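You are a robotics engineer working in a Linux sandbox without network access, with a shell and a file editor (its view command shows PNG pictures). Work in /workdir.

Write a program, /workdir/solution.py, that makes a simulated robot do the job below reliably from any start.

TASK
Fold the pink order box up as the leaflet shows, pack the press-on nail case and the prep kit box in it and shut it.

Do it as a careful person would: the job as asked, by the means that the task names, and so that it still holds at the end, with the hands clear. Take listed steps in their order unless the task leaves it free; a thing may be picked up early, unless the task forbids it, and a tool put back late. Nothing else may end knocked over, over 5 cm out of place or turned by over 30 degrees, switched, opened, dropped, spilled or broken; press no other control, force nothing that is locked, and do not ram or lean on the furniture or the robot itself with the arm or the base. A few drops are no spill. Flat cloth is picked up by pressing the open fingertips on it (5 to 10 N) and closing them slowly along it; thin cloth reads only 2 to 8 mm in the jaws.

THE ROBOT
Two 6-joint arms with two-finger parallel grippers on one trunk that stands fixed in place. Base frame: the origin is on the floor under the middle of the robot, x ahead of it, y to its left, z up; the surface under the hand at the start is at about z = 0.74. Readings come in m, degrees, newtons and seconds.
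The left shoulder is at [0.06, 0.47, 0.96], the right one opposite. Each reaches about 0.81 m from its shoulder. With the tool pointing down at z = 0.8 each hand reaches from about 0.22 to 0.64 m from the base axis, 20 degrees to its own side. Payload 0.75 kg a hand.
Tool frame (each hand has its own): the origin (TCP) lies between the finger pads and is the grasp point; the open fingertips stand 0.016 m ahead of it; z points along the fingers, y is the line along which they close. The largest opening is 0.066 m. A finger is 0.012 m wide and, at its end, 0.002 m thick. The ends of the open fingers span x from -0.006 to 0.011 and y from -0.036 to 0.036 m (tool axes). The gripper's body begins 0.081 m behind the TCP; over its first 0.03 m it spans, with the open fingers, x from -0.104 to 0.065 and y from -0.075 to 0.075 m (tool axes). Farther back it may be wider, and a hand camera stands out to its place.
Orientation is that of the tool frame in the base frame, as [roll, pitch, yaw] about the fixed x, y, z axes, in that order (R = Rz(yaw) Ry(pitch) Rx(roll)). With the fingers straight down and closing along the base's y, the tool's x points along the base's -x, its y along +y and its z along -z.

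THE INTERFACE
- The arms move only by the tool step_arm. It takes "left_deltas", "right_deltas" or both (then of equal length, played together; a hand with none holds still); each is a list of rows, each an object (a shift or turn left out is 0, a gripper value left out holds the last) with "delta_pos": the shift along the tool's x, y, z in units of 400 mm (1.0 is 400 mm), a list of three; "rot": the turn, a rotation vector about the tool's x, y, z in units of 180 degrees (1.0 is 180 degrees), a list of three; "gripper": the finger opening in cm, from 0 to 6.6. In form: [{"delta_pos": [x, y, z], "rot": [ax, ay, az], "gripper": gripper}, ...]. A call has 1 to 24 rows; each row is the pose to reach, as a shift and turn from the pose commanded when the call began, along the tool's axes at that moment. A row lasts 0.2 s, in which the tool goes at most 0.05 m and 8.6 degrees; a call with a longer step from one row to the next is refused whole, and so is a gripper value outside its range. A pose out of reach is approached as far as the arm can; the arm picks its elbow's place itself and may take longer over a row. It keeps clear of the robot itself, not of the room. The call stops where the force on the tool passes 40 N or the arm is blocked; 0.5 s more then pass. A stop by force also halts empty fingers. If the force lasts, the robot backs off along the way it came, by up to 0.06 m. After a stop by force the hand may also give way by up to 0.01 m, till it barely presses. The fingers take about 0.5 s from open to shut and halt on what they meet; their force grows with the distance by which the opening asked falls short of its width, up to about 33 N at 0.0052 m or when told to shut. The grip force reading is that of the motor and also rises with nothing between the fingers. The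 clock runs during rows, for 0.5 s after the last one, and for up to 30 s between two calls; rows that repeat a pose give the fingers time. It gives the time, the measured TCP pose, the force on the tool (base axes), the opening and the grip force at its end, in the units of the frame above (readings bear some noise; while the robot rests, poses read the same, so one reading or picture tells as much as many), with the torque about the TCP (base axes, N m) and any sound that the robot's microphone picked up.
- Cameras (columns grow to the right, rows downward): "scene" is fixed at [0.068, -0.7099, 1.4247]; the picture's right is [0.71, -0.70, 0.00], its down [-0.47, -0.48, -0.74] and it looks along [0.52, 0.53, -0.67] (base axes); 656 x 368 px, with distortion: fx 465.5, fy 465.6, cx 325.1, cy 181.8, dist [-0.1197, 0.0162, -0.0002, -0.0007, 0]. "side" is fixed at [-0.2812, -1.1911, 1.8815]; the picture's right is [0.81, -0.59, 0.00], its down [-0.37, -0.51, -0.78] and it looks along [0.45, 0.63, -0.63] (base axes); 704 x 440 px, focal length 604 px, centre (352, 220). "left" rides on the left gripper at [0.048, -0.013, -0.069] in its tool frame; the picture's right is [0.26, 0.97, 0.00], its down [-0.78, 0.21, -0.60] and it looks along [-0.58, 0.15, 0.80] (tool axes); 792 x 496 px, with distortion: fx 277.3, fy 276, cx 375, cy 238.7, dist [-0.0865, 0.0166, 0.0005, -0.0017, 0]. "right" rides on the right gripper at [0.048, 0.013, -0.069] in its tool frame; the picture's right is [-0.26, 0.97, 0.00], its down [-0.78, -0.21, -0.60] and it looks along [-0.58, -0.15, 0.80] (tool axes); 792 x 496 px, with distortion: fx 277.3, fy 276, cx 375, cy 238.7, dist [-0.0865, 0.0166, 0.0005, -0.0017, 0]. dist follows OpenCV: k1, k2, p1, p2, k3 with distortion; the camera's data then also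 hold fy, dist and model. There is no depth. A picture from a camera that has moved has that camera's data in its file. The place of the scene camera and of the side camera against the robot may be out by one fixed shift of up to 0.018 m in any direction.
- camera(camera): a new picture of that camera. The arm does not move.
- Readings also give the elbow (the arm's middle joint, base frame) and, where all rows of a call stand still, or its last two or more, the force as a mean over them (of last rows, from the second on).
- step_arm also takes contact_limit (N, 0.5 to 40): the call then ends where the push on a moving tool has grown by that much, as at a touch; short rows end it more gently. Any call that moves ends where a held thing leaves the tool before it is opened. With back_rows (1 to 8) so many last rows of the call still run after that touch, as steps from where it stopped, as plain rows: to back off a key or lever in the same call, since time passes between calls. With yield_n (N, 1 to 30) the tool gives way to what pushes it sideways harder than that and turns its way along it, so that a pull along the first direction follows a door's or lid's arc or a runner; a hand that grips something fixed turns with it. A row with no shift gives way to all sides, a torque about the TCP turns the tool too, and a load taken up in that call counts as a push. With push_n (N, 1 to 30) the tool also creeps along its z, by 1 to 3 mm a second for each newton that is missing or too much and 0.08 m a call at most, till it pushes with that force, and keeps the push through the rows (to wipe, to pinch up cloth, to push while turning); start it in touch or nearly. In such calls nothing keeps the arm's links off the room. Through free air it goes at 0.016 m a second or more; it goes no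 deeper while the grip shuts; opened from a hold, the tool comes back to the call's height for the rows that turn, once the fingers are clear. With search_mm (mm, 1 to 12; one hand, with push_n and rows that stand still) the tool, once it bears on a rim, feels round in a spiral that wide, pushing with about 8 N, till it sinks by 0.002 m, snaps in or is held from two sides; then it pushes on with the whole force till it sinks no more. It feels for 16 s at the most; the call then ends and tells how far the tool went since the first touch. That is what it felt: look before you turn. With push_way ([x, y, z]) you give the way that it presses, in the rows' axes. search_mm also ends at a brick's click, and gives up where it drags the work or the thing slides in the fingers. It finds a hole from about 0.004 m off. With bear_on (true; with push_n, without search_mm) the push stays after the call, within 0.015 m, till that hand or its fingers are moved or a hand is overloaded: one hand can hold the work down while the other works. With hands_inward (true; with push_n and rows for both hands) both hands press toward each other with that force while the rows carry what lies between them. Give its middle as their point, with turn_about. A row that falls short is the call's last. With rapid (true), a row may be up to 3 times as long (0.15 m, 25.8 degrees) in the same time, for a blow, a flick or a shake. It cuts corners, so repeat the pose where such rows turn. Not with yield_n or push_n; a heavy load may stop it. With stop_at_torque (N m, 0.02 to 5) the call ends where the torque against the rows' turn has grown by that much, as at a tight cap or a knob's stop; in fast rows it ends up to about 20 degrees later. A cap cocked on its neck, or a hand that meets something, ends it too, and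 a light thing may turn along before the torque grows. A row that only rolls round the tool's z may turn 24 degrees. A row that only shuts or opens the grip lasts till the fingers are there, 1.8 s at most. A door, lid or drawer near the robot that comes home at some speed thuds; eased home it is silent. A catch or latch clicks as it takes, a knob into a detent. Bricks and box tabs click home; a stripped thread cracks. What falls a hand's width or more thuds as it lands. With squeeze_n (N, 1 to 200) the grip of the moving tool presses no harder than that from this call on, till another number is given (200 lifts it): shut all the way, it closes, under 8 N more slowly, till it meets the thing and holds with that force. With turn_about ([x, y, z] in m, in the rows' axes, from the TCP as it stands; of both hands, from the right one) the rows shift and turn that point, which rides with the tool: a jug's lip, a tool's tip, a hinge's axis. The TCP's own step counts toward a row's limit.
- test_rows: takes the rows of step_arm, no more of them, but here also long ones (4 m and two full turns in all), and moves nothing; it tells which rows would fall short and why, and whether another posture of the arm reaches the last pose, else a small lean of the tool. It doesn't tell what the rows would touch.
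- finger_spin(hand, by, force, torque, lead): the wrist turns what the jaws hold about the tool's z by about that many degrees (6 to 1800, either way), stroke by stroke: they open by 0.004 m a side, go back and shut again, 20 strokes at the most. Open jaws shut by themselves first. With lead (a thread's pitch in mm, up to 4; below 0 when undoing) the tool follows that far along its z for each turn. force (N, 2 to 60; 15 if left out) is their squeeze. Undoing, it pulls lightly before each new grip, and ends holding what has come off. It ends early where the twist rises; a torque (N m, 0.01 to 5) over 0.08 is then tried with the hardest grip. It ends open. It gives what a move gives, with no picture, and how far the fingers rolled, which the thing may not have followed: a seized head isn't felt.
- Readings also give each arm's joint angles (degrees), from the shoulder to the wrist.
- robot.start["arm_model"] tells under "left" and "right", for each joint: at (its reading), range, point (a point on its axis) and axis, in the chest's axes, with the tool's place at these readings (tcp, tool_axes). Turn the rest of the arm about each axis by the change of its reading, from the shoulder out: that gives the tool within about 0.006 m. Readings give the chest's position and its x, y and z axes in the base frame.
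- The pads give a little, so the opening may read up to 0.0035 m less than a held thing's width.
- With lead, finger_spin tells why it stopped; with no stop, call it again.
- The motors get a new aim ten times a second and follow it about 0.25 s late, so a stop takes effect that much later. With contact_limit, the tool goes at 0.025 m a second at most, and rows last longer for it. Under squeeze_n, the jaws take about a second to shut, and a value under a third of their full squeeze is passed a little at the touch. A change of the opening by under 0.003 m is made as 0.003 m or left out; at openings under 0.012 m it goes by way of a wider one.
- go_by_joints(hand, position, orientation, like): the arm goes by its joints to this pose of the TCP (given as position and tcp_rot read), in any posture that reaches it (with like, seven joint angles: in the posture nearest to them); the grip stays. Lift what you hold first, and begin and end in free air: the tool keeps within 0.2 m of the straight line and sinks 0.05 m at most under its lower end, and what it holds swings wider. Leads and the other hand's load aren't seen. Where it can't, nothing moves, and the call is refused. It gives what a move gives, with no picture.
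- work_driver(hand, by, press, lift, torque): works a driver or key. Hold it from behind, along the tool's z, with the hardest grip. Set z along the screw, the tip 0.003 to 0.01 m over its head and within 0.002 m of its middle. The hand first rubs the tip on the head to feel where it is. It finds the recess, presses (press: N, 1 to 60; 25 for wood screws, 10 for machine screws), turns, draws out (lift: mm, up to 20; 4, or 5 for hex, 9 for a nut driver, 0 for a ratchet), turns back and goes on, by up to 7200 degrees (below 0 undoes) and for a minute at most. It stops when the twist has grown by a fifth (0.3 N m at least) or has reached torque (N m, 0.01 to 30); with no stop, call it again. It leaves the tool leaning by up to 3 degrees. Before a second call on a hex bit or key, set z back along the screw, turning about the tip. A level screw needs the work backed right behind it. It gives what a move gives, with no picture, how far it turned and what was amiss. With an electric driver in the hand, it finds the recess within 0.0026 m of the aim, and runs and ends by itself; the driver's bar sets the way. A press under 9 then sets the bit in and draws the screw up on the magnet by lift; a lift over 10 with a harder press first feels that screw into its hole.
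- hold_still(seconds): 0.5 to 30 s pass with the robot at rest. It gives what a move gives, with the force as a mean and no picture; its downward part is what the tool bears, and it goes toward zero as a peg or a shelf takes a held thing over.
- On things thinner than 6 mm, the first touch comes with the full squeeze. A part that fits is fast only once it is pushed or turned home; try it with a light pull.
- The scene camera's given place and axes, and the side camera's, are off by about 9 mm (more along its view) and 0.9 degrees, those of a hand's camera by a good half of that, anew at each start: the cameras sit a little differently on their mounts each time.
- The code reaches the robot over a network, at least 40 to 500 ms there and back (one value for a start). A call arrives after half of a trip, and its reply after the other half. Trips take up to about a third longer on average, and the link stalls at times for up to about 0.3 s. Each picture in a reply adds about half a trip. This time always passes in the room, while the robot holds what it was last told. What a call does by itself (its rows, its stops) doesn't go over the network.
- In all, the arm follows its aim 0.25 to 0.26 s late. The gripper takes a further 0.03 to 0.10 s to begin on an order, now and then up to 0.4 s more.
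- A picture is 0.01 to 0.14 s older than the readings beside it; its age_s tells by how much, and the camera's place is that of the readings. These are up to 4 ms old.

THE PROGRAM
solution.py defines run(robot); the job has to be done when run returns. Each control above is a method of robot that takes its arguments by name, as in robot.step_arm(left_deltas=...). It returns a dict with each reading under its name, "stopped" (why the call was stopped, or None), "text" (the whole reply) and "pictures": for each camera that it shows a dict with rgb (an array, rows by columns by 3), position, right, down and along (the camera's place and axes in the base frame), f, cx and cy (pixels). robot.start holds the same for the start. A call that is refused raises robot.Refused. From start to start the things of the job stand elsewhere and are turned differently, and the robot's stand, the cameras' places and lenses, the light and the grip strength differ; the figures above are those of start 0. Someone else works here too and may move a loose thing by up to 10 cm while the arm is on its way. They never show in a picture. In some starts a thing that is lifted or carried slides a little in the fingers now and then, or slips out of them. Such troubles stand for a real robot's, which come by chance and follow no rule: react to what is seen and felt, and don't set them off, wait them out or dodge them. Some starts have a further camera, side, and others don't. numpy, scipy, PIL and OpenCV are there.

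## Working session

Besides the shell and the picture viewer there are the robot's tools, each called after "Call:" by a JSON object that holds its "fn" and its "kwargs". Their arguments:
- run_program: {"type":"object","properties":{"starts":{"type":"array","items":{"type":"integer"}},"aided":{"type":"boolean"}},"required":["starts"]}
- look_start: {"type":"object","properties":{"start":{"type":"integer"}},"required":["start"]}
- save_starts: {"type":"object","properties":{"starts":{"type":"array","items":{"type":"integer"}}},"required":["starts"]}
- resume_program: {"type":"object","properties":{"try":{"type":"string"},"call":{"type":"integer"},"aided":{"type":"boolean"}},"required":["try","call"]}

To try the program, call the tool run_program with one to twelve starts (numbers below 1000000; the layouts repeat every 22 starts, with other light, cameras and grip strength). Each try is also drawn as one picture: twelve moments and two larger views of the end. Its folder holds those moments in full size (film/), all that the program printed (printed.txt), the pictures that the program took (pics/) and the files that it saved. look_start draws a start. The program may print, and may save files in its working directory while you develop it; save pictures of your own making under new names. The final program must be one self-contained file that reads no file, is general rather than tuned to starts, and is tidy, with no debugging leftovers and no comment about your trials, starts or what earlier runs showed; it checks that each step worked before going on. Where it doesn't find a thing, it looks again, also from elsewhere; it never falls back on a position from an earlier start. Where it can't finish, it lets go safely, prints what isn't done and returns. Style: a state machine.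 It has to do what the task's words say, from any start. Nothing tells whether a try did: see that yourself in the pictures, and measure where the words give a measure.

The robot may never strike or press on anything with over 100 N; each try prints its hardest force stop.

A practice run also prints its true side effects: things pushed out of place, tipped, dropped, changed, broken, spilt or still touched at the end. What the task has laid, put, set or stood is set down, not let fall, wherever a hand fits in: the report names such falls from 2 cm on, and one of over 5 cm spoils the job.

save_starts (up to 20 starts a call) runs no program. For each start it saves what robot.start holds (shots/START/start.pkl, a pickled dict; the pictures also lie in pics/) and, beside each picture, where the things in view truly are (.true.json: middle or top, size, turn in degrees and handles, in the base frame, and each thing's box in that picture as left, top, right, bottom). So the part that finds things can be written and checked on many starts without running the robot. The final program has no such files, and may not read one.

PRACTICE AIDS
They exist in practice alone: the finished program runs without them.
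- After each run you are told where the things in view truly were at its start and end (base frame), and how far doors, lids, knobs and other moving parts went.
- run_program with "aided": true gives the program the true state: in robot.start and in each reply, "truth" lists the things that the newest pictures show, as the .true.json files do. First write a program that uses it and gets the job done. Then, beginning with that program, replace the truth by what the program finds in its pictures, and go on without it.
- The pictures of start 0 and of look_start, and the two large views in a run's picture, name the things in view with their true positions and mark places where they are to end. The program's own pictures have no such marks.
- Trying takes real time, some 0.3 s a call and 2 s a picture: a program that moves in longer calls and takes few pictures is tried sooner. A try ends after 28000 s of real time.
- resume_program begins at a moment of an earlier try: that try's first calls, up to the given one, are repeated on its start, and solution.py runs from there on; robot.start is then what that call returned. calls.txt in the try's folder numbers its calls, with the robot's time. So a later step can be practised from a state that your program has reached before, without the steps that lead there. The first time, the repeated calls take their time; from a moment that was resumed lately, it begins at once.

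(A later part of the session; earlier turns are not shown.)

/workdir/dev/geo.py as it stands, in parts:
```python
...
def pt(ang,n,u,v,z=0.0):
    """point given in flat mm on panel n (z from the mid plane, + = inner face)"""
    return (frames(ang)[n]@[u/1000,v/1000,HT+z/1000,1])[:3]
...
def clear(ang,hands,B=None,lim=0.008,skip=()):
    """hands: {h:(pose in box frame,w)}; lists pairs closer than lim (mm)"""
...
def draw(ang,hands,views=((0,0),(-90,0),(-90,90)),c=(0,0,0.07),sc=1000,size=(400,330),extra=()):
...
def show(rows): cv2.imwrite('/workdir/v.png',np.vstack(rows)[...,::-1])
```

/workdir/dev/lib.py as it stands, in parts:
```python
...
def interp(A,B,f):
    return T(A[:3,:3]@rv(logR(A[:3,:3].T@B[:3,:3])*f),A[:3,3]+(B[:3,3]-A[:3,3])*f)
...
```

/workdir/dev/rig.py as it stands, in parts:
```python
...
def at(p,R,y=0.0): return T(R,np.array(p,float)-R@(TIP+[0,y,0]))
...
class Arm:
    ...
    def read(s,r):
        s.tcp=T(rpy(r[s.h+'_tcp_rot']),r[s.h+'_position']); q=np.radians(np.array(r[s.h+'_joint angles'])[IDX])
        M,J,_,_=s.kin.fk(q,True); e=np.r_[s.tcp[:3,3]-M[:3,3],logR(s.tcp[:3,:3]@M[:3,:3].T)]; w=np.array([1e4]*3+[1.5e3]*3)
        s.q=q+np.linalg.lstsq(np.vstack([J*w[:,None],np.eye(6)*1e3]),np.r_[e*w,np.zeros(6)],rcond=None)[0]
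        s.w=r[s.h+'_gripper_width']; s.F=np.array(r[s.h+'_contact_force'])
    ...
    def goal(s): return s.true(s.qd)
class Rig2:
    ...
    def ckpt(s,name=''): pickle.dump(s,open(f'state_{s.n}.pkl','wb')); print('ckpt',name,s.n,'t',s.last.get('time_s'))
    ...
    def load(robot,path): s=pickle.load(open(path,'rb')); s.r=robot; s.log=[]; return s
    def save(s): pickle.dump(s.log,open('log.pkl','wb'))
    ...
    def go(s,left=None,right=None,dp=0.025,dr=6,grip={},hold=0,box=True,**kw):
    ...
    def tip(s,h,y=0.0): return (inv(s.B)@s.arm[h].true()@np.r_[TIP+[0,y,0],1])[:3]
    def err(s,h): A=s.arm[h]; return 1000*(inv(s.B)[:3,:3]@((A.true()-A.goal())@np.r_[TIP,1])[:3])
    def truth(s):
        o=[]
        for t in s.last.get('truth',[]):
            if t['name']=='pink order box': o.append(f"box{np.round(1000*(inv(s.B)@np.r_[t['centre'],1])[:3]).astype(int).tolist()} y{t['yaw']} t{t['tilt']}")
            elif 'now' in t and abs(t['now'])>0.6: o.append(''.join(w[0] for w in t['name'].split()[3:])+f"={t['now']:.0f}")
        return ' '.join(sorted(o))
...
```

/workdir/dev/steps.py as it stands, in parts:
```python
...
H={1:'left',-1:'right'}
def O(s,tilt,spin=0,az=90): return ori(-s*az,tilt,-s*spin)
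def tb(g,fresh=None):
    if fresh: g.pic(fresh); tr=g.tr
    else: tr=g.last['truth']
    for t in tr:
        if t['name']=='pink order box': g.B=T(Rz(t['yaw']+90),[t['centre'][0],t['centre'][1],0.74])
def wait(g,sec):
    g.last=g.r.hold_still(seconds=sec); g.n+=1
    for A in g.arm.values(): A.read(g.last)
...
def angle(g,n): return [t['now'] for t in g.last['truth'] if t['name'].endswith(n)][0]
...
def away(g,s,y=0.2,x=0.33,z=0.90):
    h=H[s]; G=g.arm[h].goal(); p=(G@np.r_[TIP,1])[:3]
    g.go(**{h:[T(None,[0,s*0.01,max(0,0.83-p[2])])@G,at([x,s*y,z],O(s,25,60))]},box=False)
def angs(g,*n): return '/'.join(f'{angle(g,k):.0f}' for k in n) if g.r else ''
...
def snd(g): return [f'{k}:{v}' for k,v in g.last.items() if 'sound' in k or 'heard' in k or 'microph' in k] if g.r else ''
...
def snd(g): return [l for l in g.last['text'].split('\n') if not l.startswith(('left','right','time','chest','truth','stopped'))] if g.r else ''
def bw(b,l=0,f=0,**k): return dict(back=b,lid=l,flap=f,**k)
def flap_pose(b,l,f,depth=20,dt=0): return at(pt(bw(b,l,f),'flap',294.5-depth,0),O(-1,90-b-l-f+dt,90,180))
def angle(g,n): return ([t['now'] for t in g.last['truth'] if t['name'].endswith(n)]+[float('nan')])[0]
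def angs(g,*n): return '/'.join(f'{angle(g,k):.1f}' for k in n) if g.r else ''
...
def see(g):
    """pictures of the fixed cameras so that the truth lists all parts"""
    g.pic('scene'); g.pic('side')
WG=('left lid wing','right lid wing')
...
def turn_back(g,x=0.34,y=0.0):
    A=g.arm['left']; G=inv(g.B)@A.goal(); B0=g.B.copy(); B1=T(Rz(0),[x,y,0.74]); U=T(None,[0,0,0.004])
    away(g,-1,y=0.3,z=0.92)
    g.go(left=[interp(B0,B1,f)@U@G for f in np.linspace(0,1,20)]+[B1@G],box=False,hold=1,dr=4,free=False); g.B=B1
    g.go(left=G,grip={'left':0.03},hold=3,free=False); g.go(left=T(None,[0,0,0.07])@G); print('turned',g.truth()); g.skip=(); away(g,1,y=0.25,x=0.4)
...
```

View /workdir/v.png

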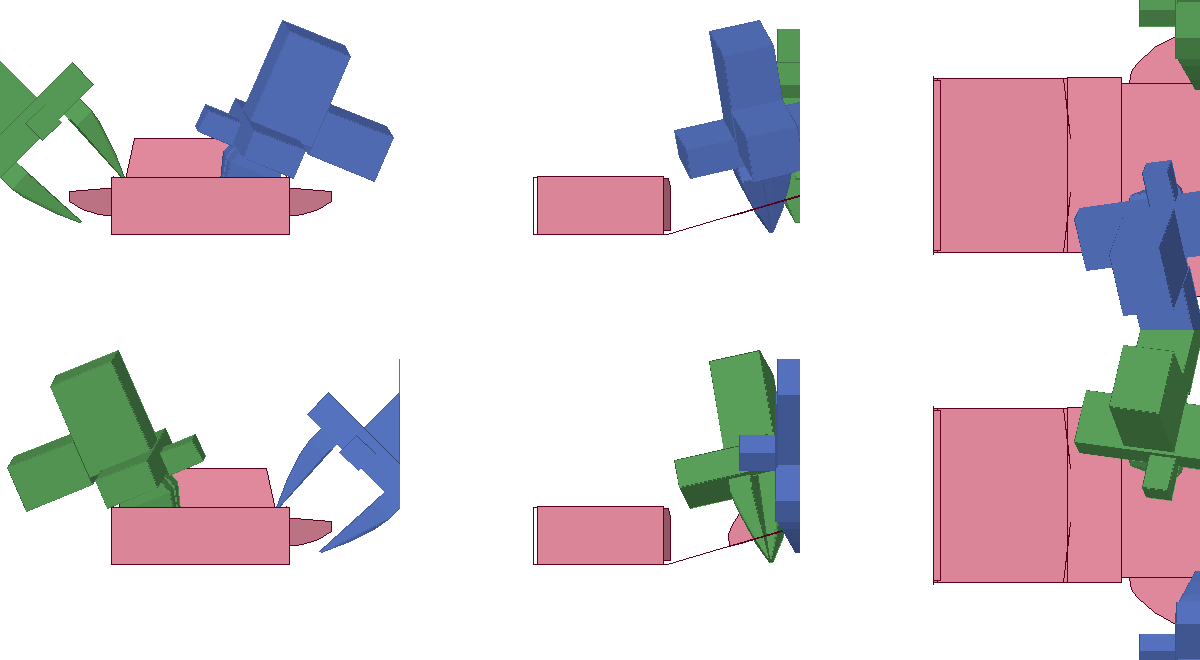

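Call:
{"fn": "resume_program", "kwargs": {"try": "runs/041_start16", "call": 190, "aided": true}}

```text
start 16: the program ran to its end; ended at 715 s after 44 calls; force stops 0; side effects: none; picture: runs/043_start16/film.png
truly, at the start (base frame, m): pink order box middle [0.321, -0.055, 0.741], turned -88.0 degrees; press-on nail case middle [0.287, 0.24, 0.754], turned -87.0 degrees; pink order box inside top [0.323, -0.055, 0.743], turned -88.0 degrees; prep kit box middle [0.361, 0.24, 0.754], turned -95.0 degrees; pink order box back wall middle [0.416, -0.052, 0.741], turned to -0.0 degrees (shut 90.0, open 0.0); pink order box right side middle [0.325, -0.17, 0.741], turned to -0.0 degrees (shut 90.0, open 0.0); pink order box right back ear middle [0.417, -0.167, 0.741], turned to 0.0 degrees (shut 90.0, open 0.0); pink order box front wall middle [0.226, -0.058, 0.741], turned to -0.0 degrees (shut 90.0, open 0.0); pink order box right front ear middle [0.232, -0.173, 0.741], turned to -0.0 degrees (shut 90.0, open 0.0); pink order box left side middle [0.317, 0.06, 0.741], turned to -0.0 degrees (shut 90.0, open 0.0); pink order box wall top middle [0.194, -0.059, 0.741], turned to -0.0 degrees (shut 90.0, open 0.0); pink order box left back ear middle [0.41, 0.063, 0.741], turned to 0.0 degrees (shut 90.0, open 0.0); pink order box lid middle [0.506, -0.049, 0.741], turned to -0.0 degrees (shut 90.0, open 0.0); pink order box inner wall middle [0.162, -0.06, 0.741], turned to -0.0 degrees (shut 90.0, open 0.0); pink order box left front ear middle [0.225, 0.057, 0.741], turned to -0.0 degrees (shut 90.0, open 0.0); pink order box right lid wing middle [0.512, -0.152, 0.741], turned to 0.0 degrees (shut 90.0, open 0.0)
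truly, at the end (base frame, m): pink order box middle [0.335, -0.002, 0.741], turned -90.0 degrees; press-on nail case middle [0.287, 0.24, 0.754], turned -87.0 degrees; pink order box inside top [0.337, -0.002, 0.743], turned -90.0 degrees; prep kit box middle [0.361, 0.24, 0.754], turned -95.0 degrees; order board middle [0.325, 0.24, 0.743], turned -90.0 degrees; pink order box right side middle [0.336, -0.089, 0.77], turned to 89.5 degrees (shut 90.0, open 0.0); pink order box left side middle [0.334, 0.085, 0.77], turned to 89.5 degrees (shut 90.0, open 0.0); pink order box right back ear middle [0.4, -0.059, 0.77], turned to 86.5 degrees (shut 90.0, open 0.0); pink order box right lid wing middle [0.517, -0.087, 0.787], turned to 77.3 degrees (shut 90.0, open 0.0); pink order box left back ear middle [0.4, 0.056, 0.77], turned to 85.3 degrees (shut 90.0, open 0.0); pink order box left lid wing middle [0.516, 0.086, 0.787], turned to 77.3 degrees (shut 90.0, open 0.0); pink order box back wall middle [0.43, -0.001, 0.747], turned to 11.9 degrees (shut 90.0, open 0.0); pink order box wall top middle [0.271, -0.003, 0.799], turned to 80.0 degrees (shut 90.0, open 0.0); pink order box lid middle [0.518, 0.0, 0.766], turned to -0.1 degrees (shut 90.0, open 0.0); pink order box inner wall middle [0.275, -0.002, 0.772], turned to 99.1 degrees (shut 90.0, open 0.0); pink order box front wall middle [0.268, -0.003, 0.77], turned to 89.6 degrees (shut 90.0, open 0.0)
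truly, parts that move: pink order box back wall turns from 90 (shut) to 0 (open) degrees: -0 at the start, -1.1 to 90.4 on the way, 11.9 at the end; pink order box right side turns from 90 (shut) to 0 (open) degrees: -0 at the start, -0 to 89.9 on the way, 89.5 at the end; pink order box right back ear turns from 90 (shut) to 0 (open) degrees: 0 at the start, 0 to 90 on the way, 86.5 at the end; pink order box front wall turns from 90 (shut) to 0 (open) degrees: -0 at the start, -0 to 90 on the way, 89.6 at the end; pink order box right front ear turns from 90 (shut) to 0 (open) degrees: -0 at the start, -0 to -0 on the way, -0 at the end; pink order box left side turns from 90 (shut) to 0 (open) degrees: -0 at the start, -0 to 90 on the way, 89.5 at the end; pink order box wall top turns from 90 (shut) to 0 (open) degrees: -0 at the start, -0 to 80.3 on the way, 80 at the end; pink order box left back ear turns from 90 (shut) to 0 (open) degrees: 0 at the start, 0 to 90 on the way, 85.3 at the end
pinch 0.0023 8/8/7
90/14/-2
2/0/110
rest box[0, 0, 2] y-180.0 t0 bw=16 fw=90 iw=100 lbe=86 lf=61 ls=90 rbe=87 rs=90 wt=80
turned box[-1, 1, 1] y-90.0 t0 bw=14 fw=90 iw=99 lbe=86 ls=90 rbe=87 rs=90 wt=80
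ckpt turned 210 t 636.9
held box[1, -7, 16] y-88.0 t12 bw=12 fw=90 iw=99 lbe=85 lf=61 llw=21 ls=90 rbe=87 rlw=1 rs=90 wt=80
49
over box[1, -7, 16] y-88.0 t12 bw=12 fw=90 iw=99 lbe=85 lf=61 llw=160 ls=90 rbe=87 rlw=1 rs=90 wt=80 [-10.8   9.1   5. ]
rest box[-1, -7, 1] y-89.0 t0 bw=12 fw=90 iw=99 lbe=85 lf=61 llw=77 ls=90 rbe=87 rlw=1 rs=90 wt=80
ckpt wingL 221 t 672.4
held box[-1, 4, 15] y-90.0 t12 bw=12 iw=99 lbe=85 lf=61 llw=77 ls=90 rbe=87 rlw=19 rs=90 wt=80
32
over box[-1, 4, 15] y-90.0 t12 bw=12 fw=90 iw=99 lbe=85 lf=61 llw=77 ls=90 rbe=87 rlw=157 rs=90 wt=80 [-7.3 -7.2  5.6]
rest box[-3, 4, 1] y-90.0 t0 bw=12 fw=90 iw=99 lbe=85 lf=61 llw=77 ls=90 rbe=86 rlw=77 rs=90 wt=80
box[-3, 4, 1] y-90.0 t0 bw=12 fw=90 iw=99 lbe=85 llw=77 ls=90 rbe=86 rlw=77 rs=90 wt=80
ckpt wings 234 t 714.3
```

```bash
cd /workdir; ls runs | tr '\n' ' '; cat runs/006_start16/solution.py; cat runs/025_start16/solution.py; cat runs/034_start16/solution.py; cat runs/041_start16/solution.py
```

```text
003_start0 004_start8 005_start16 006_start16 007_start16 008_start16 009_start16 010_start16 011_start16 012_start16 013_start16 014_start16 015_start16 016_start16 017_start16 018_start16 019_start16 020_start16 021_start16 022_start16 023_start16 024_start16 025_start16 026_start16 027_start16 028_start16 029_start16 030_start16 031_start16 032_start16 033_start16 034_start16 035_start16 036_start16 037_start16 038_start16 039_start16 040_start16 041_start16 042_start16 043_start16 import sys; sys.path.insert(0,'/workdir/dev')
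from rig import *
def run(robot):
    g=Rig2(robot); tp=np.load('/workdir/dev/true_poses.npy')[16]
    g.B=T(Rz(np.degrees(tp[2])),[tp[0],tp[1],0.74])
    try:
        g.go(left=at([0,0.25,0.25],ori(-90,10,-90)),right=at([0,-0.25,0.25],ori(90,10,90)))
        for h,sg in(('left',1),('right',-1)):
            for p,t,sp in(([0.03,0.06,0.16],10,90),([0.0,0.04,0.05],40,90),([0.0,0.08,0.05],30,20),([0.05,0.14,0.03],40,90),([0,0.25,0.2],10,90)):
                g.go(**{h:at(np.array(p)*[1,sg,1],ori(-90*sg,t,-sp*sg))},hold=1); print(g.err(h),np.degrees(g.arm[h].q-g.arm[h].qd),g.arm[h].sg); g.calib(h)
        g.ckpt('cal')
        RL=ori(-90,35,-90); RR=ori(90,40,90); y=-0.02
        g.go(left=at([0,0.03,0.02],RL),right=at([0,-0.16,0.02],RR,y),grip={'left':0,'right':0.04},hold=1); g.say('L','left'); g.say('R','right',y)
        for z in (0.0,-0.005,-0.010):
            g.go(left=at([0,0.03,z+0.0025],RL),right=at([0,-0.16,z*0.5],RR,y),dp=0.005,hold=1); g.say('L','left'); g.say('R','right',y)
        g.ckpt('down')
        for v in (-0.150,-0.144,-0.138,-0.132):
            g.go(right=at([0,v,-0.005],RR,y),dp=0.004,hold=1); g.say('R','right',y)
        g.pic('right'); g.ckpt('push')
        for v,z in ((-0.132,0.003),(-0.132,0.008),(-0.130,0.015),(-0.125,0.02)):
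            g.go(right=at([0,v,z],RR,y),dp=0.004,hold=1); g.say('R','right',y)
        g.pic('right'); g.pic('left'); g.ckpt('end')
    finally: g.save()
import sys; sys.path.insert(0,'/workdir/dev')
from steps import *
def run(robot):
    g=Rig2.load(robot,'/workdir/runs/021_start16/state_49.pkl')
    try:
        side(g,1); g.ckpt('sides')
        if angle(g,'left side')<60 and g.r: return
        ear(g,1,-1); ear(g,1,1); g.ckpt('left ears'); g.pic('side')
    finally: g.save()
import sys; sys.path.insert(0,'/workdir/dev')
from steps import *
def run(robot):
    g=Rig2.load(robot,'/workdir/runs/025_start16/state_62.pkl')
    try:
        refold(g,1); park(g,1); drag(g,-1,(0.075,0.04)); park(g,-1); hold(g,1,0,0.012,17,150); refold(g,-1); park(g,-1); g.ckpt('sides')
        park(g,1,0.1); tb(g); hold(g,1,-0.095,0.012,18,150); ear(g,-1,1); park(g,-1); park(g,1)
        tb(g); hold(g,-1,-0.095,-0.012,18,150); ear(g,1,1); park(g,1); park(g,-1,0.1)
        tb(g); hold(g,-1,0.13,-0.012,20,150,az=70); ear(g,1,-1); park(g,1); park(g,-1)
        tb(g); hold(g,1,0.13,0.012,20,150,az=70); ear(g,-1,-1); park(g,-1); park(g,1); g.ckpt('ears')
        carry(g,-1,0.345,-0.07,-90); away(g,-1); g.pic('side'); g.ckpt('turned')
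        front1(g); g.ckpt('ready'); front2(g)
    finally: g.save()
import sys; sys.path.insert(0,'/workdir/dev')
from steps import *
def run(robot):
    g=Rig2.load(robot,'/workdir/runs/036_start16/state_183.pkl')
    try:
        L=lambda u,z,t=0:at([u/1000,0,z/1000],O(1,t,90,0)); g.skip=('front','top','inner','back','lid','flap'); A=g.arm['left']
        g.go(left=L(-63.3,25),grip={'left':0.025},hold=2); g.go(left=L(-63.3,20),hold=1)
        g.go(left=L(-63.3,20),grip={'left':0},hold=5,squeeze_n=200,free=False)
        g.go(left=[(L(-63.3,19),[0,0,-15]),(L(-63.3,13),[0,0,-20])],dp=0.002,hold=1,free=False); print(angs(g,*FW),snd(g),[k for k in g.last if 'hear' in k])
        G=inv(g.B)@A.true(); g.go(left=(G,[0,0,-8]),free=False); see(g); g.ckpt('clicked')
        z0=chain_lift(g,-1,'flap',(294.5,0),(-1,0),180,BW,lambda a:bw(a,0.5*a,0),amax=20); g.ckpt('lifted'); see(g); print(g.truth())
    finally: g.save()
```

View /workdir/runs/043_start16/film.png

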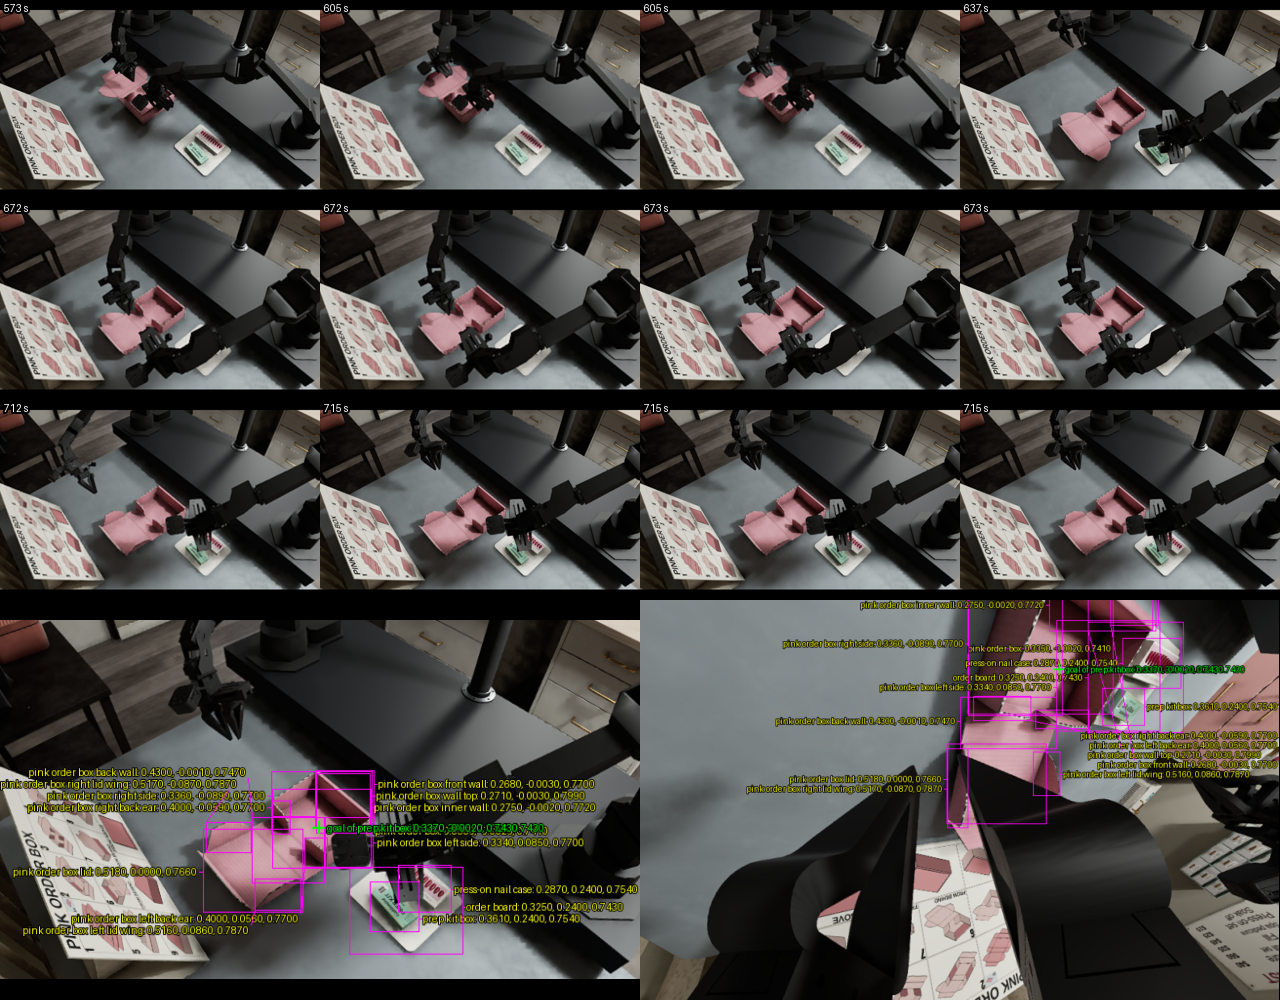

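```bash
cd /workdir; cat >> dev/steps.py <<'E'
def back1(g,fmax=135,b1=2,fr=76):
    A=g.arm['left']; G=inv(g.B)@A.goal(); g.skip=('front','top','inner','back','lid','flap')
    P=lambda u,z,t:at([u/1000,0,z/1000],O(-1,t,90,180))
    g.go(left=[G,T(None,[0,0,0.05])@G],right=[P(330,110,40),P(325,45,65),P(272,45,65)],grip={'right':0.06},hold=1)
    g.go(left=[G,(G,[0,0,-8])],right=[P(270,60,65),flap_pose(14,0,11,25)],free=False,hold=1)
    g.go(right=flap_pose(14,0,11,25),grip={'right':0},hold=5,squeeze_n=12,free=False); print('pinch',g.arm['right'].w,angs(g,*BW))
    g.go(right=[flap_pose(b,3,0,24) for b in np.linspace(14,98,14)[1:]],hold=1,free=False); print(angs(g,*BW))
    wait(g,2); g.skip=('front','top','inner','flap','back')
    g.go(right=[flap_pose(b,3,0,24) for b in np.linspace(98,22,10)]+[flap_pose(max(b1,22-f/2.5),0,f,24) for f in np.linspace(0,110,13)[1:]],free=False); g.ang.update(bw(b1,0,110))
    g.go(right=[flap_pose(b1,0,f,24) for f in np.linspace(110,fmax,4)],hold=1,free=False); print(angs(g,*BW))
    wait(g,10)
    g.go(right=[flap_pose(b,0,f,24) for b,f in zip(np.linspace(b1,16,6),np.linspace(fmax,fr,6))],free=False)
    g.go(right=flap_pose(16,0,fr,24),grip={'right':0.05},hold=3,free=False); g.go(right=flap_pose(16,0,fr,-25)); print('rest',g.truth()); g.ang.update(bw(16,0,fr))
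def wing(g,s,amax=162,dwell=15,u=0.2):
    h=H[s]; o=H[-s]; n='wing'+h[0].upper(); tb(g); b=angle(g,'back wall') if g.r else 16; g.skip=(n,'lid','flap','back')
    def arc(a,r,w,t=45): a=np.radians(a); return at([u,s*(0.0815+r*np.cos(a)),0.0018+r*np.sin(a)],O(s,t,90),s*w/2)
    R=O(-s,25,150,70); Hd=lambda b,z=0:at(pt(bw(b),'lid',170,-s*20,4+z),R)
    g.go(**{h:[T(None,[0,s*0.05,0.06])@arc(18,0.04,0.06),T(None,[0,s*0.05,0])@arc(18,0.04,0.06)],o:[Hd(b,80),Hd(b,15)]},grip={h:0.06,o:0})
    g.go(**{h:arc(18,0.04,0.06)},hold=1); g.ang['back']=0
    g.go(**{o:[Hd(k) for k in np.linspace(b,0,5)]+[(Hd(0),[0,0,-13])]},dp=0.008,hold=1,free=False)
    g.go(**{h:[arc(30,0.039,0.06),arc(45,0.038,0.06)]},dp=0.006,free=False); g.go(**{h:arc(55,0.038,0.034)},grip={h:0.034},free=False)
    g.go(**{h:[arc(a,0.038,0.034) for a in np.linspace(65,amax,9)]},hold=1,free=False); print('over',g.truth(),g.arm[h].F)
    wait(g,dwell)
    g.go(**{h:[arc(a,0.038,0.034) for a in np.linspace(amax,75,7)]+[arc(60,0.1,0.034),arc(65,0.17,0.034)]},free=False); g.ang[n]=92
    g.go(**{o:[Hd(k) for k in np.linspace(0,b+3,5)]+[Hd(b,80)]},dp=0.012,free=False); g.ang['back']=b; print('rest',g.truth()); g.skip=()
def FL(u,z,t=0,y=0,v=0): return at([u/1000,v/1000,z/1000],O(1,t,90,0),y/1000)
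def grab_front(g):
    tb(g); g.skip=('front','top','inner')
    g.go(left=[FL(-63.3,120),FL(-63.3,75)],grip={'left':0.035}); g.go(left=FL(-63.3,30),hold=1)
    g.go(left=FL(-63.3,30),grip={'left':0},hold=5,squeeze_n=200,free=False)
def turn(g,x,y,yaw):
    A=g.arm['left']; G=inv(g.B)@A.goal(); B0=g.B.copy(); B1=T(Rz(yaw),[x,y,0.74]); U=T(None,[0,0,0.004])
    g.go(left=[interp(B0,B1,f)@U@G for f in np.linspace(0,1,20)]+[B1@G],box=False,hold=1,dr=4,free=False); g.B=B1
def let_go(g):
    G=inv(g.B)@g.arm['left'].goal(); g.go(left=G,grip={'left':0.03},hold=3,free=False); g.go(left=T(None,[0,0,0.07])@G); g.skip=()
def push(b,l,t,s=103,off=4): return at(pt(bw(b,l),'lid',123.7+s,0,-off),O(-1,t,90,180))
def raise2(g):
    b=angle(g,'back wall') if g.r else 14; G=inv(g.B)@g.arm['left'].goal(); g.skip=('front','top','inner','back','lid','flap')
    g.go(left=(G,[0,0,-8]),right=[push(b+12,0,55,200),push(b-4,0,58,150)],grip={'right':0}); g.go(right=push(b-4,0,58,120))
    g.go(right=[push(k,0,58,s) for k,s in zip(np.linspace(b,96,12),np.interp(np.linspace(b,96,12),[b,45],[112,103]))],hold=1,free=False); print('up',angs(g,*BW))
    wait(g,5)
    g.go(right=[push(k,0,58) for k in np.linspace(96,40,8)],free=False); print('rest',g.truth()); g.ang['back']=50
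def close(g,t=40,w=24):
    tb(g); g.skip=('front','top','inner','back','lid','flap','wingL','wingR')
    g.go(left=[FL(-75,110,t,-w/2),FL(-62,70,t,-w/2)],grip={'left':w/1000}); g.go(left=[FL(-60,59,t,-w/2),(FL(-60,59,t,-w/2),[0,0,-11])],dp=0.004,hold=1,free=False); print(1000*g.tip('left',-w/2000),g.truth())
    for P in([(b,0,58) for b in(50,60,70,80,90)],[(90,l,58-l*0.6) for l in(10,20,30)],[(90,l,58-l*0.6) for l in(38,46)],[(90,l,58-l*0.6) for l in(52,58)],[(90,64,22)],[(90,70,20)],[(90,76,20)]):
        g.go(right=[push(*p,s=90) for p in P],dp=0.012,hold=1,free=False); print(P[-1][:2],g.err('right'),angs(g,*BW,*WG),g.truth().split(' bw')[0],snd(g))
    see(g); g.ckpt('tucked')
    g.go(left=[FL(-60,60,t,-w/2),FL(-75,70,t,-w/2),FL(-140,120,t,-w/2)],free=False); print(angs(g,*BW,*WG))
    for P in(push(90,84,20,s=90),push(90,90,20,s=90),(push(90,90,20,s=90),[0,0,-8])):
        g.go(right=P,dp=0.005,hold=1,free=False); print(g.err('right'),angs(g,*BW,*WG),snd(g))
    wait(g,3); g.go(right=[push(90,90,20,s=90),push(90,90,20,s=90,off=80)],dp=0.015,free=False)
    for k in range(3): print(angs(g,*BW,*WG)); wait(g,5)
E
cat > solution.py <<'E'
import sys; sys.path.insert(0,'/workdir/dev')
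from steps import *
def run(robot):
    g=Rig2.load(robot,'/workdir/runs/041_start16/state_190.pkl')
    g.ang=dict(sideL=90,sideR=90,fearL=90,fearR=90,bearL=84,bearR=84,front=90,top=90,inner=90)
    try:
        tb(g); back1(g); turn_back(g); see(g); g.ckpt('turned')
        wing(g,1); wing(g,-1); away(g,-1,y=0.3,z=0.92); see(g); g.ckpt('wings')
        grab_front(g); turn(g,0.345,-0.07,-90); raise2(g); let_go(g); see(g); g.ckpt('raised')
        close(g); see(g)
    finally: g.save()
E
python3 dev/dry.py close;
```

```text
run7/turn_back291 lf-:fearR=-1 lf+:fearR=-1 lf+:sideR=-1Traceback (most recent call last):
  File "/workdir/dev/dry.py", line 24, in <module>
    if len(sys.argv)>1: geo.show([geo.draw(a,h) for t,a,h in snaps if any(t.endswith(x) for x in sys.argv[1:])][:4])
                        ~~~~~~~~^^^^^^^^^^^^^^^^^^^^^^^^^^^^^^^^^^^^^^^^^^^^^^^^^^^^^^^^^^^^^^^^^^^^^^^^^^^^^^^^^^^^
  File "/workdir/dev/geo.py", line 89, in show
    def show(rows): cv2.imwrite('/workdir/v.png',np.vstack(rows)[...,::-1])
                                                 ~~~~~~~~~^^^^^^
    return _nx.concatenate(arrs, 0, dtype=dtype, casting=casting)
           ~~~~~~~~~~~~~~~^^^^^^^^^^^^^^^^^^^^^^^^^^^^^^^^^^^^^^^
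ValueError: need at least one array to concatenate
```

```bash
cd /workdir; cat > /tmp/t.py <<'E'
import sys; sys.path.insert(0,'/workdir/dev')
from steps import *
import geo
A0=dict(sideL=90,sideR=90,fearL=90,fearR=90,bearL=86,bearR=86,front=90,top=80,inner=100,wingL=90,wingR=90,flap=77)
ims=[]
for b,l,t in((14,0,58),(90,10,52),(90,46,30),(90,58,23),(90,64,22),(90,76,20)):
    a=dict(A0,back=b,lid=l); hs={'left':(FL(-60,59,40,-12),0.024),'right':(push(b,l,t,s=90 if b>20 else 112),0.0)}
    ims.append(geo.draw(a,hs,views=((-90,0),),c=(0.03 if b>20 else 0.15,0,0.12),sc=1000,size=(420,300))); print(b,l,geo.clear(a,hs))
geo.show([np.hstack(ims[:3]),np.hstack(ims[3:])])
E
python3 /tmp/t.py
```

```text
14 0 {('lf-', 'front'): np.float64(3.2), ('lf-', 'top'): np.float64(-0.4), ('lf-', 'inner'): np.float64(-0.6), ('rf+', 'lid'): np.float64(-1.2), ('rf+', 'flap'): np.float64(-1.2), ('rf-', 'lid'): np.float64(-0.6), ('rf-', 'flap'): np.float64(0.1)}
90 10 {('lf-', 'front'): np.float64(3.2), ('lf-', 'top'): np.float64(-0.4), ('lf-', 'inner'): np.float64(-0.6), ('rf+', 'lid'): np.float64(1.9), ('rf-', 'lid'): np.float64(2.5)}
90 46 {('lf-', 'front'): np.float64(3.2), ('lf-', 'top'): np.float64(-0.4), ('lf-', 'inner'): np.float64(-0.6), ('rf+', 'lid'): np.float64(2.3), ('rf-', 'lid'): np.float64(2.6)}
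90 58 {('lf-', 'front'): np.float64(3.2), ('lf-', 'top'): np.float64(-0.4), ('lf-', 'inner'): np.float64(-0.6), ('lf-', 'flap'): np.float64(-1.2), ('rf+', 'lid'): np.float64(2.5), ('rf-', 'lid'): np.float64(2.7)}
90 64 {('lf-', 'front'): np.float64(3.2), ('lf-', 'top'): np.float64(-0.4), ('lf-', 'inner'): np.float64(-0.6), ('lf-', 'flap'): np.float64(-1.2), ('rf+', 'lid'): np.float64(2.6), ('rf-', 'lid'): np.float64(2.7)}
90 76 {('lf+', 'flap'): np.float64(2.7), ('lf-', 'front'): np.float64(3.2), ('lf-', 'top'): np.float64(-0.4), ('lf-', 'inner'): np.float64(-0.6), ('lf-', 'flap'): np.float64(-1.2), ('rf+', 'lid'): np.float64(2.7), ('rf-', 'lid'): np.float64(2.6)}
```

View /workdir/v.png

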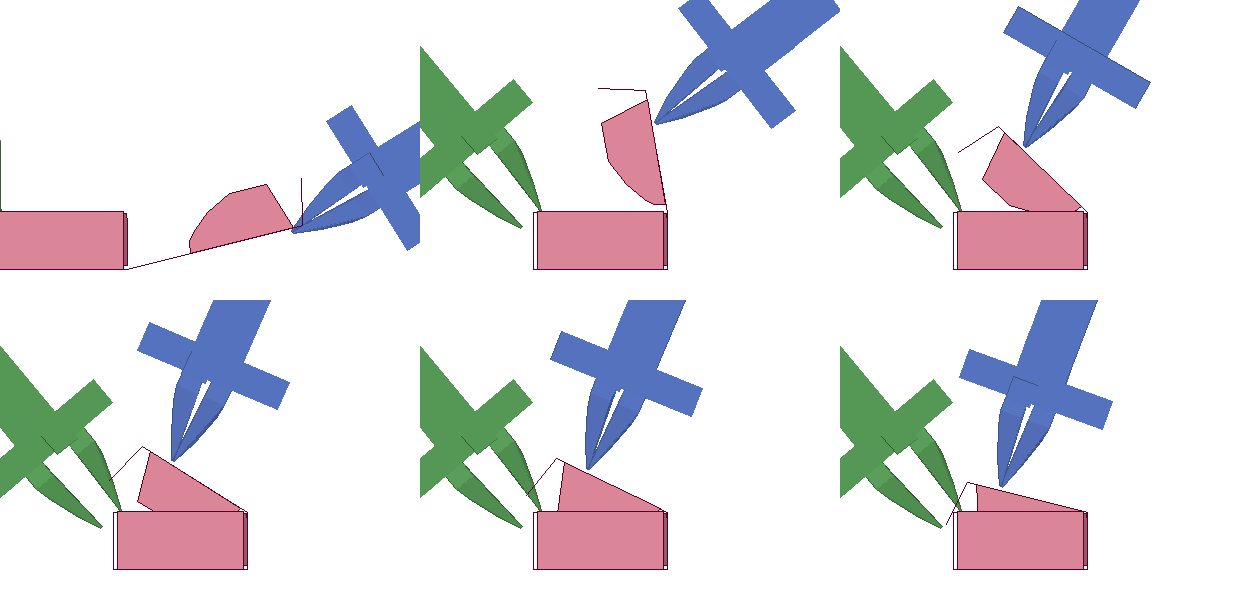

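```bash
cd /workdir; sed -i 's/def close(g,t=40,w=24)/def close(g,t=38,w=14)/' dev/steps.py; python3 dev/dry.py
```

```text
run7/turn_back291 lf-:fearR=-1 lf+:fearR=-1 lf+:sideR=-1
```

Call:
{"fn": "resume_program", "kwargs": {"try": "runs/041_start16", "call": 190, "aided": true}}

```text
start 16: the program ran to its end; ended at 822 s after 78 calls; force stops 3, the hardest at 40 N; side effects: order box lid is still touched; picture: runs/044_start16/film.png
truly, at the start (base frame, m): pink order box middle [0.321, -0.055, 0.741], turned -88.0 degrees; press-on nail case middle [0.287, 0.24, 0.754], turned -87.0 degrees; pink order box inside top [0.323, -0.055, 0.743], turned -88.0 degrees; prep kit box middle [0.361, 0.24, 0.754], turned -95.0 degrees; pink order box back wall middle [0.416, -0.052, 0.741], turned to -0.0 degrees (shut 90.0, open 0.0); pink order box right side middle [0.325, -0.17, 0.741], turned to -0.0 degrees (shut 90.0, open 0.0); pink order box right back ear middle [0.417, -0.167, 0.741], turned to 0.0 degrees (shut 90.0, open 0.0); pink order box front wall middle [0.226, -0.058, 0.741], turned to -0.0 degrees (shut 90.0, open 0.0); pink order box right front ear middle [0.232, -0.173, 0.741], turned to -0.0 degrees (shut 90.0, open 0.0); pink order box left side middle [0.317, 0.06, 0.741], turned to -0.0 degrees (shut 90.0, open 0.0); pink order box wall top middle [0.194, -0.059, 0.741], turned to -0.0 degrees (shut 90.0, open 0.0); pink order box left back ear middle [0.41, 0.063, 0.741], turned to 0.0 degrees (shut 90.0, open 0.0); pink order box lid middle [0.506, -0.049, 0.741], turned to -0.0 degrees (shut 90.0, open 0.0); pink order box inner wall middle [0.162, -0.06, 0.741], turned to -0.0 degrees (shut 90.0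, open 0.0); pink order box left front ear middle [0.225, 0.057, 0.741], turned to -0.0 degrees (shut 90.0, open 0.0); pink order box right lid wing middle [0.512, -0.152, 0.741], turned to 0.0 degrees (shut 90.0, open 0.0)
truly, at the end (base frame, m): pink order box middle [0.334, 0.123, 0.742], turned -180.0 degrees; press-on nail case middle [0.286, 0.276, 0.754], turned -87.0 degrees; pink order box inside top [0.334, 0.122, 0.743], turned -180.0 degrees; prep kit box middle [0.36, 0.275, 0.754], turned -95.0 degrees; pink order box lid flap middle [0.335, -0.021, 0.908], turned to 80.2 degrees (shut 90.0, open 0.0); pink order box lid middle [0.335, -0.01, 0.84], turned to 9.1 degrees (shut 90.0, open 0.0); pink order box left lid wing middle [0.414, 0.008, 0.852], turned to 97.8 degrees (shut 90.0, open 0.0); pink order box right lid wing middle [0.255, 0.007, 0.853], turned to 96.4 degrees (shut 90.0, open 0.0); pink order box left back ear middle [0.392, 0.059, 0.771], turned to 86.4 degrees (shut 90.0, open 0.0); pink order box back wall middle [0.334, 0.039, 0.764], turned to 51.2 degrees (shut 90.0, open 0.0); pink order box wall top middle [0.333, 0.187, 0.799], turned to 79.9 degrees (shut 90.0, open 0.0); pink order box right back ear middle [0.276, 0.058, 0.771], turned to 86.8 degrees (shut 90.0, open 0.0); pink order box left side middle [0.421, 0.124, 0.77], turned to 88.8 degrees (shut 90.0, open 0.0); pink order box inner wall middle [0.333, 0.183, 0.772], turned to 99.3 degrees (shut 90.0, open 0.0); pink order box right side middle [0.247, 0.123, 0.77], turned to 88.8 degrees (shut 90.0, open 0.0); pink order box front wall middle [0.333, 0.19, 0.77], turned to 89.6 degrees (shut 90.0, open 0.0)
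truly, parts that move: pink order box back wall turns from 90 (shut) to 0 (open) degrees: -0 at the start, -1.1 to 91.2 on the way, 51.2 at the end; pink order box right side turns from 90 (shut) to 0 (open) degrees: -0 at the start, -0 to 89.9 on the way, 88.8 at the end; pink order box right back ear turns from 90 (shut) to 0 (open) degrees: 0 at the start, 0 to 113.8 on the way, 86.8 at the end; pink order box front wall turns from 90 (shut) to 0 (open) degrees: -0 at the start, -0 to 90.5 on the way, 89.6 at the end; pink order box right front ear turns from 90 (shut) to 0 (open) degrees: -0 at the start, -0 to -0 on the way, -0 at the end; pink order box left side turns from 90 (shut) to 0 (open) degrees: -0 at the start, -0 to 90 on the way, 88.8 at the end; pink order box wall top turns from 90 (shut) to 0 (open) degrees: -0 at the start, -0 to 80.5 on the way, 79.9 at the end; pink order box left back ear turns from 90 (shut) to 0 (open) degrees: 0 at the start, 0 to 114 on the way, 86.4 at the end
pinch 0.0023 9/8/7
90/14/-2
2/0/134
rest box[0, 0, 2] y180.0 t0 bw=16 fw=90 iw=100 lbe=86 lf=76 ls=90 rbe=87 rs=90 wt=80
turned box[0, 1, 1] y-90.0 t0 bw=14 fw=90 iw=99 lbe=86 ls=90 rbe=87 rs=90 wt=80
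ckpt turned 211 t 646.1
over box[2, -4, 15] y-89.0 t12 bw=12 fw=90 iw=99 lbe=85 lf=76 llw=163 ls=90 rbe=87 rlw=1 rs=90 wt=80 [-10.2   8.4   6. ]
rest box[0, -4, 1] y-89.0 t0 bw=12 fw=90 iw=99 lbe=85 lf=76 llw=98 ls=90 rbe=87 rlw=1 rs=90 wt=80
over box[-1, 4, 15] y-90.0 t11 bw=11 fw=90 iw=99 lbe=85 lf=76 llw=98 ls=90 rbe=87 rlw=160 rs=90 wt=80 [-11.2  -9.7   4.6]
rest box[-3, 4, 1] y-90.0 t0 bw=11 fw=90 iw=99 lbe=85 lf=76 llw=98 ls=90 rbe=87 rlw=97 rs=90 wt=80
ckpt wings 232 t 727.3
up 90/7/76
rest box[-2, -4, 1] y-180.0 t0 bw=43 fw=90 iw=100 lbe=86 lf=76 llw=98 ls=90 rbe=87 rlw=97 rs=90 wt=80
ckpt raised 246 t 764.5
[-62.9  -3.3  53.4] box[-1, 0, 9] y-180.0 t7 bw=41 fw=90 iw=99 lbe=86 lf=76 llw=98 ls=90 rbe=87 rlw=97 rs=90 wt=80
STOP stopped in row 16 (left hand): the held thing left the tool; the commanded pose is now the measured one
(90, 0) [0. 0. 0.] 64/2/76/98/97 box[0, -1, 26] y180.0 t22 
(90, 30) [1.2 2.2 0.4] 82/2/76/98/97 box[-1, -1, 48] y179.0 t38 
(90, 46) [4.  7.8 6.6] 90/2/76/98/97 box[-10, 4, 43] y-179.0 t39 
(90, 58) [ 0.2 11.1 27.6] 91/2/76/98/97 box[-16, 7, 49] y-178.0 t46 
STOP stopped in row 2 (right hand): the force on the tool passed its limit at 40 N (the readings are from after the stop); the commanded pose is now the measured one
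(90, 64) [0. 0. 0.] 91/2/76/98/97 box[-17, 10, 50] y-177.0 t48 
STOP stopped in row 6 (right hand): the force on the tool passed its limit at 40 N (the readings are from after the stop); the commanded pose is now the measured one
(90, 70) [0. 0. 0.] 91/-0/78/98/97 box[-22, 11, 53] y-177.0 t52 
STOP stopped in row 6 (right hand): the force on the tool passed its limit at 40 N (the readings are from after the stop); the commanded pose is now the measured one
(90, 76) [0. 0. 0.] 91/-2/83/98/97 box[-25, 12, 54] y-177.0 t54 
ckpt tucked 257 t 786.2
91/5/80/98/97
STOP stopped in row 13 (left hand): the held thing left the tool; the commanded pose is now the measured one
[0. 0. 0.] 61/10/80/98/96 
[-3.   3.6  6.3] 52/15/92/98/96 
[ 4.2 -1.5 -7.1] 46/12/103/98/96 
51/9/80/98/96
51/9/80/98/96
51/9/80/98/96
```

```bash
cd /workdir; cat >> dev/steps.py <<'E'
def flap_over(g,fr=76,fmax=168,dwell=20,t=-15):
    g.skip=('front','top','inner','flap','back','lid'); fl=90-t+26
    def P(b,f,off=0): return at(pt(bw(b,0,f),'flap',246.9+35,0,-3.5-off-12.6*np.tan(np.radians(np.clip(fl-b-f,0,50)))),O(-1,t,90,180))
    g.go(right=[T(None,[0.02,0,0.04])@P(16,fr),P(16,fr,8)],grip={'right':0})
    g.go(right=[P(b,f) for b,f in((16,fr),(10,fr+8),(4,fr+16),(0,fr+25),(0,115),(0,130))],dp=0.012,hold=1,free=False); print(angs(g,*BW))
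    g.go(right=[P(0,f) for f in np.linspace(135,fmax,5)],dp=0.008,hold=1,free=False); print(angs(g,*BW),g.err('right'),g.arm['right'].F)
    wait(g,dwell)
    g.go(right=[P(0,f) for f in np.linspace(fmax,110,6)]+[P(16,100),P(16,90,10),T(None,[0.02,0,0.05])@P(16,90,10)],free=False); print('rest',g.truth()); g.ang['flap']=100
def vee(b,l,tilt=None,f=104,w=40,beta=38,a=None,off=0):
    if tilt is None: tilt=180-b-l-beta
    if a is None: a=w*np.sin(np.radians(f-(180-b-l-tilt)))/np.sin(np.radians(f))
    R=O(-1,tilt,90,180); return at(pt(bw(b,l),'lid',246.9-a,0,-1.25)-R[:,2]*off/1000,R,-(w/2-0.44)/1000)
def close(g):
    b,l=(angle(g,BW[0]),angle(g,BW[1])) if g.r else (45,0); g.skip=('front','top','inner','lid','flap')
    def V(b,l,**k): return vee(b,l,min(68,180-b-l-np.interp(b+l,[60,135],[60,38])),**k)
    g.go(right=[V(b,l,off=50),V(b,l,off=12)],grip={'right':0.04})
    def run(P,**k): g.go(right=P,hold=1,free=False,**k); print(g.err('right'),angs(g,*BW,*WG),g.truth().split(' bw')[0],snd(g))
    run([V(b,l)],dp=0.006); run([V(k,(k-b)/(90-b)*8) for k in np.linspace(b,90,8)]); run([V(90,14),V(90,20)]); g.ang.update(bw(90,20,100))
    G=inv(g.B)@g.arm['left'].goal(); g.go(left=G,grip={'left':0.025},hold=3,free=False); print('let go',angs(g,*BW),g.truth().split(' bw')[0])
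    g.go(left=[T(None,[0,0,0.055])@G,T(None,[-0.15,0,0.08])@G]); g.ckpt('vee')
    for ls in((26,32),(38,44),(50,56),(62,66),(70,74)): run([V(89,l) for l in ls],dp=0.008); g.ang['lid']=ls[-1]
    see(g); g.ckpt('tucked')
    for l,t,a in((80,-5,35),(85,8,32),(89,18,30)): run([vee(89,l,t,a=a)],dp=0.005)
    run([(vee(90,90,18,a=30),[0,0,-10])],dp=0.005)
    wait(g,3); g.go(right=[vee(90,90,18,a=30),T(None,[0,0,0.1])@vee(90,90,18,a=30)],dp=0.015,free=False)
    for k in range(3): print(angs(g,*BW,*WG)); wait(g,5)
E
cat > solution.py <<'E'
import sys; sys.path.insert(0,'/workdir/dev')
from steps import *
def run(robot):
    g=Rig2.load(robot,'/workdir/runs/041_start16/state_190.pkl')
    g.ang=dict(sideL=90,sideR=90,fearL=90,fearR=90,bearL=84,bearR=84,front=90,top=90,inner=90)
    try:
        tb(g); back1(g); flap_over(g); turn_back(g); see(g); g.ckpt('turned')
        wing(g,1,amax=155); wing(g,-1,amax=157); away(g,-1,y=0.3,z=0.92); see(g); g.ckpt('wings')
        grab_front(g); turn(g,0.33,-0.10,-90); raise2(g); see(g); g.ckpt('raised')
        close(g); see(g)
    finally: g.save()
E
python3 dev/dry.py;
```

```text
run7/turn_back291 lf-:fearR=-1 lf+:fearR=-1 lf+:sideR=-1
run10/close377 lrail:rf+=-7
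```

```bash
cd /workdir; python3 - <<'E'
s=open('dev/steps.py').read()
s=s.replace("g.go(left=G,grip={'left':0.025},hold=3,free=False); print('let go'","g.skip=('lid',); g.go(left=G,grip={'left':0.04},hold=3,free=False); print('let go'")
s=s.replace("g.go(left=[T(None,[0,0,0.055])@G,T(None,[-0.15,0,0.08])@G]); g.ckpt('vee')","g.go(left=[FL(-62,38,16),FL(-66,55,28),FL(-72,80,34),FL(-190,110,30)]); g.ckpt('vee'); g.skip=('lid','flap')")
open('dev/steps.py','w').write(s)
E
python3 dev/dry.py;
```

```text
run7/turn_back291 lf-:fearR=-1 lf+:fearR=-1 lf+:sideR=-1
run10/close376 lrail:flap=1 rf+:flap=-1
run10/close377 lrail:flap=-1 rf+:flap=-1 lrail:rf+=1
```

```bash
cd /workdir; python3 - <<'E'
s=open('dev/steps.py').read()
s=s.replace("run([V(90,14),V(90,20)]); g.ang.update(bw(90,20,100))","run([V(90,13)]); g.ang.update(bw(90,13,100))")
s=s.replace("g.go(left=[FL(-62,38,16),FL(-66,55,28),FL(-72,80,34),FL(-190,110,30)])","g.go(left=[FL(-61,32,18),FL(-62,42,30),FL(-68,62,36),FL(-76,80,36),FL(-190,110,30)])")
s=s.replace("for ls in((26,32),(38,44)","for ls in((18,26,32),(38,44)")
open('dev/steps.py','w').write(s)
E
python3 dev/dry.py;
```

```text
run7/turn_back291 lf-:fearR=-1 lf+:fearR=-1 lf+:sideR=-1
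run10/close376 rf+:flap=-1
run10/close377 lrail:flap=3 rf+:flap=-1
```

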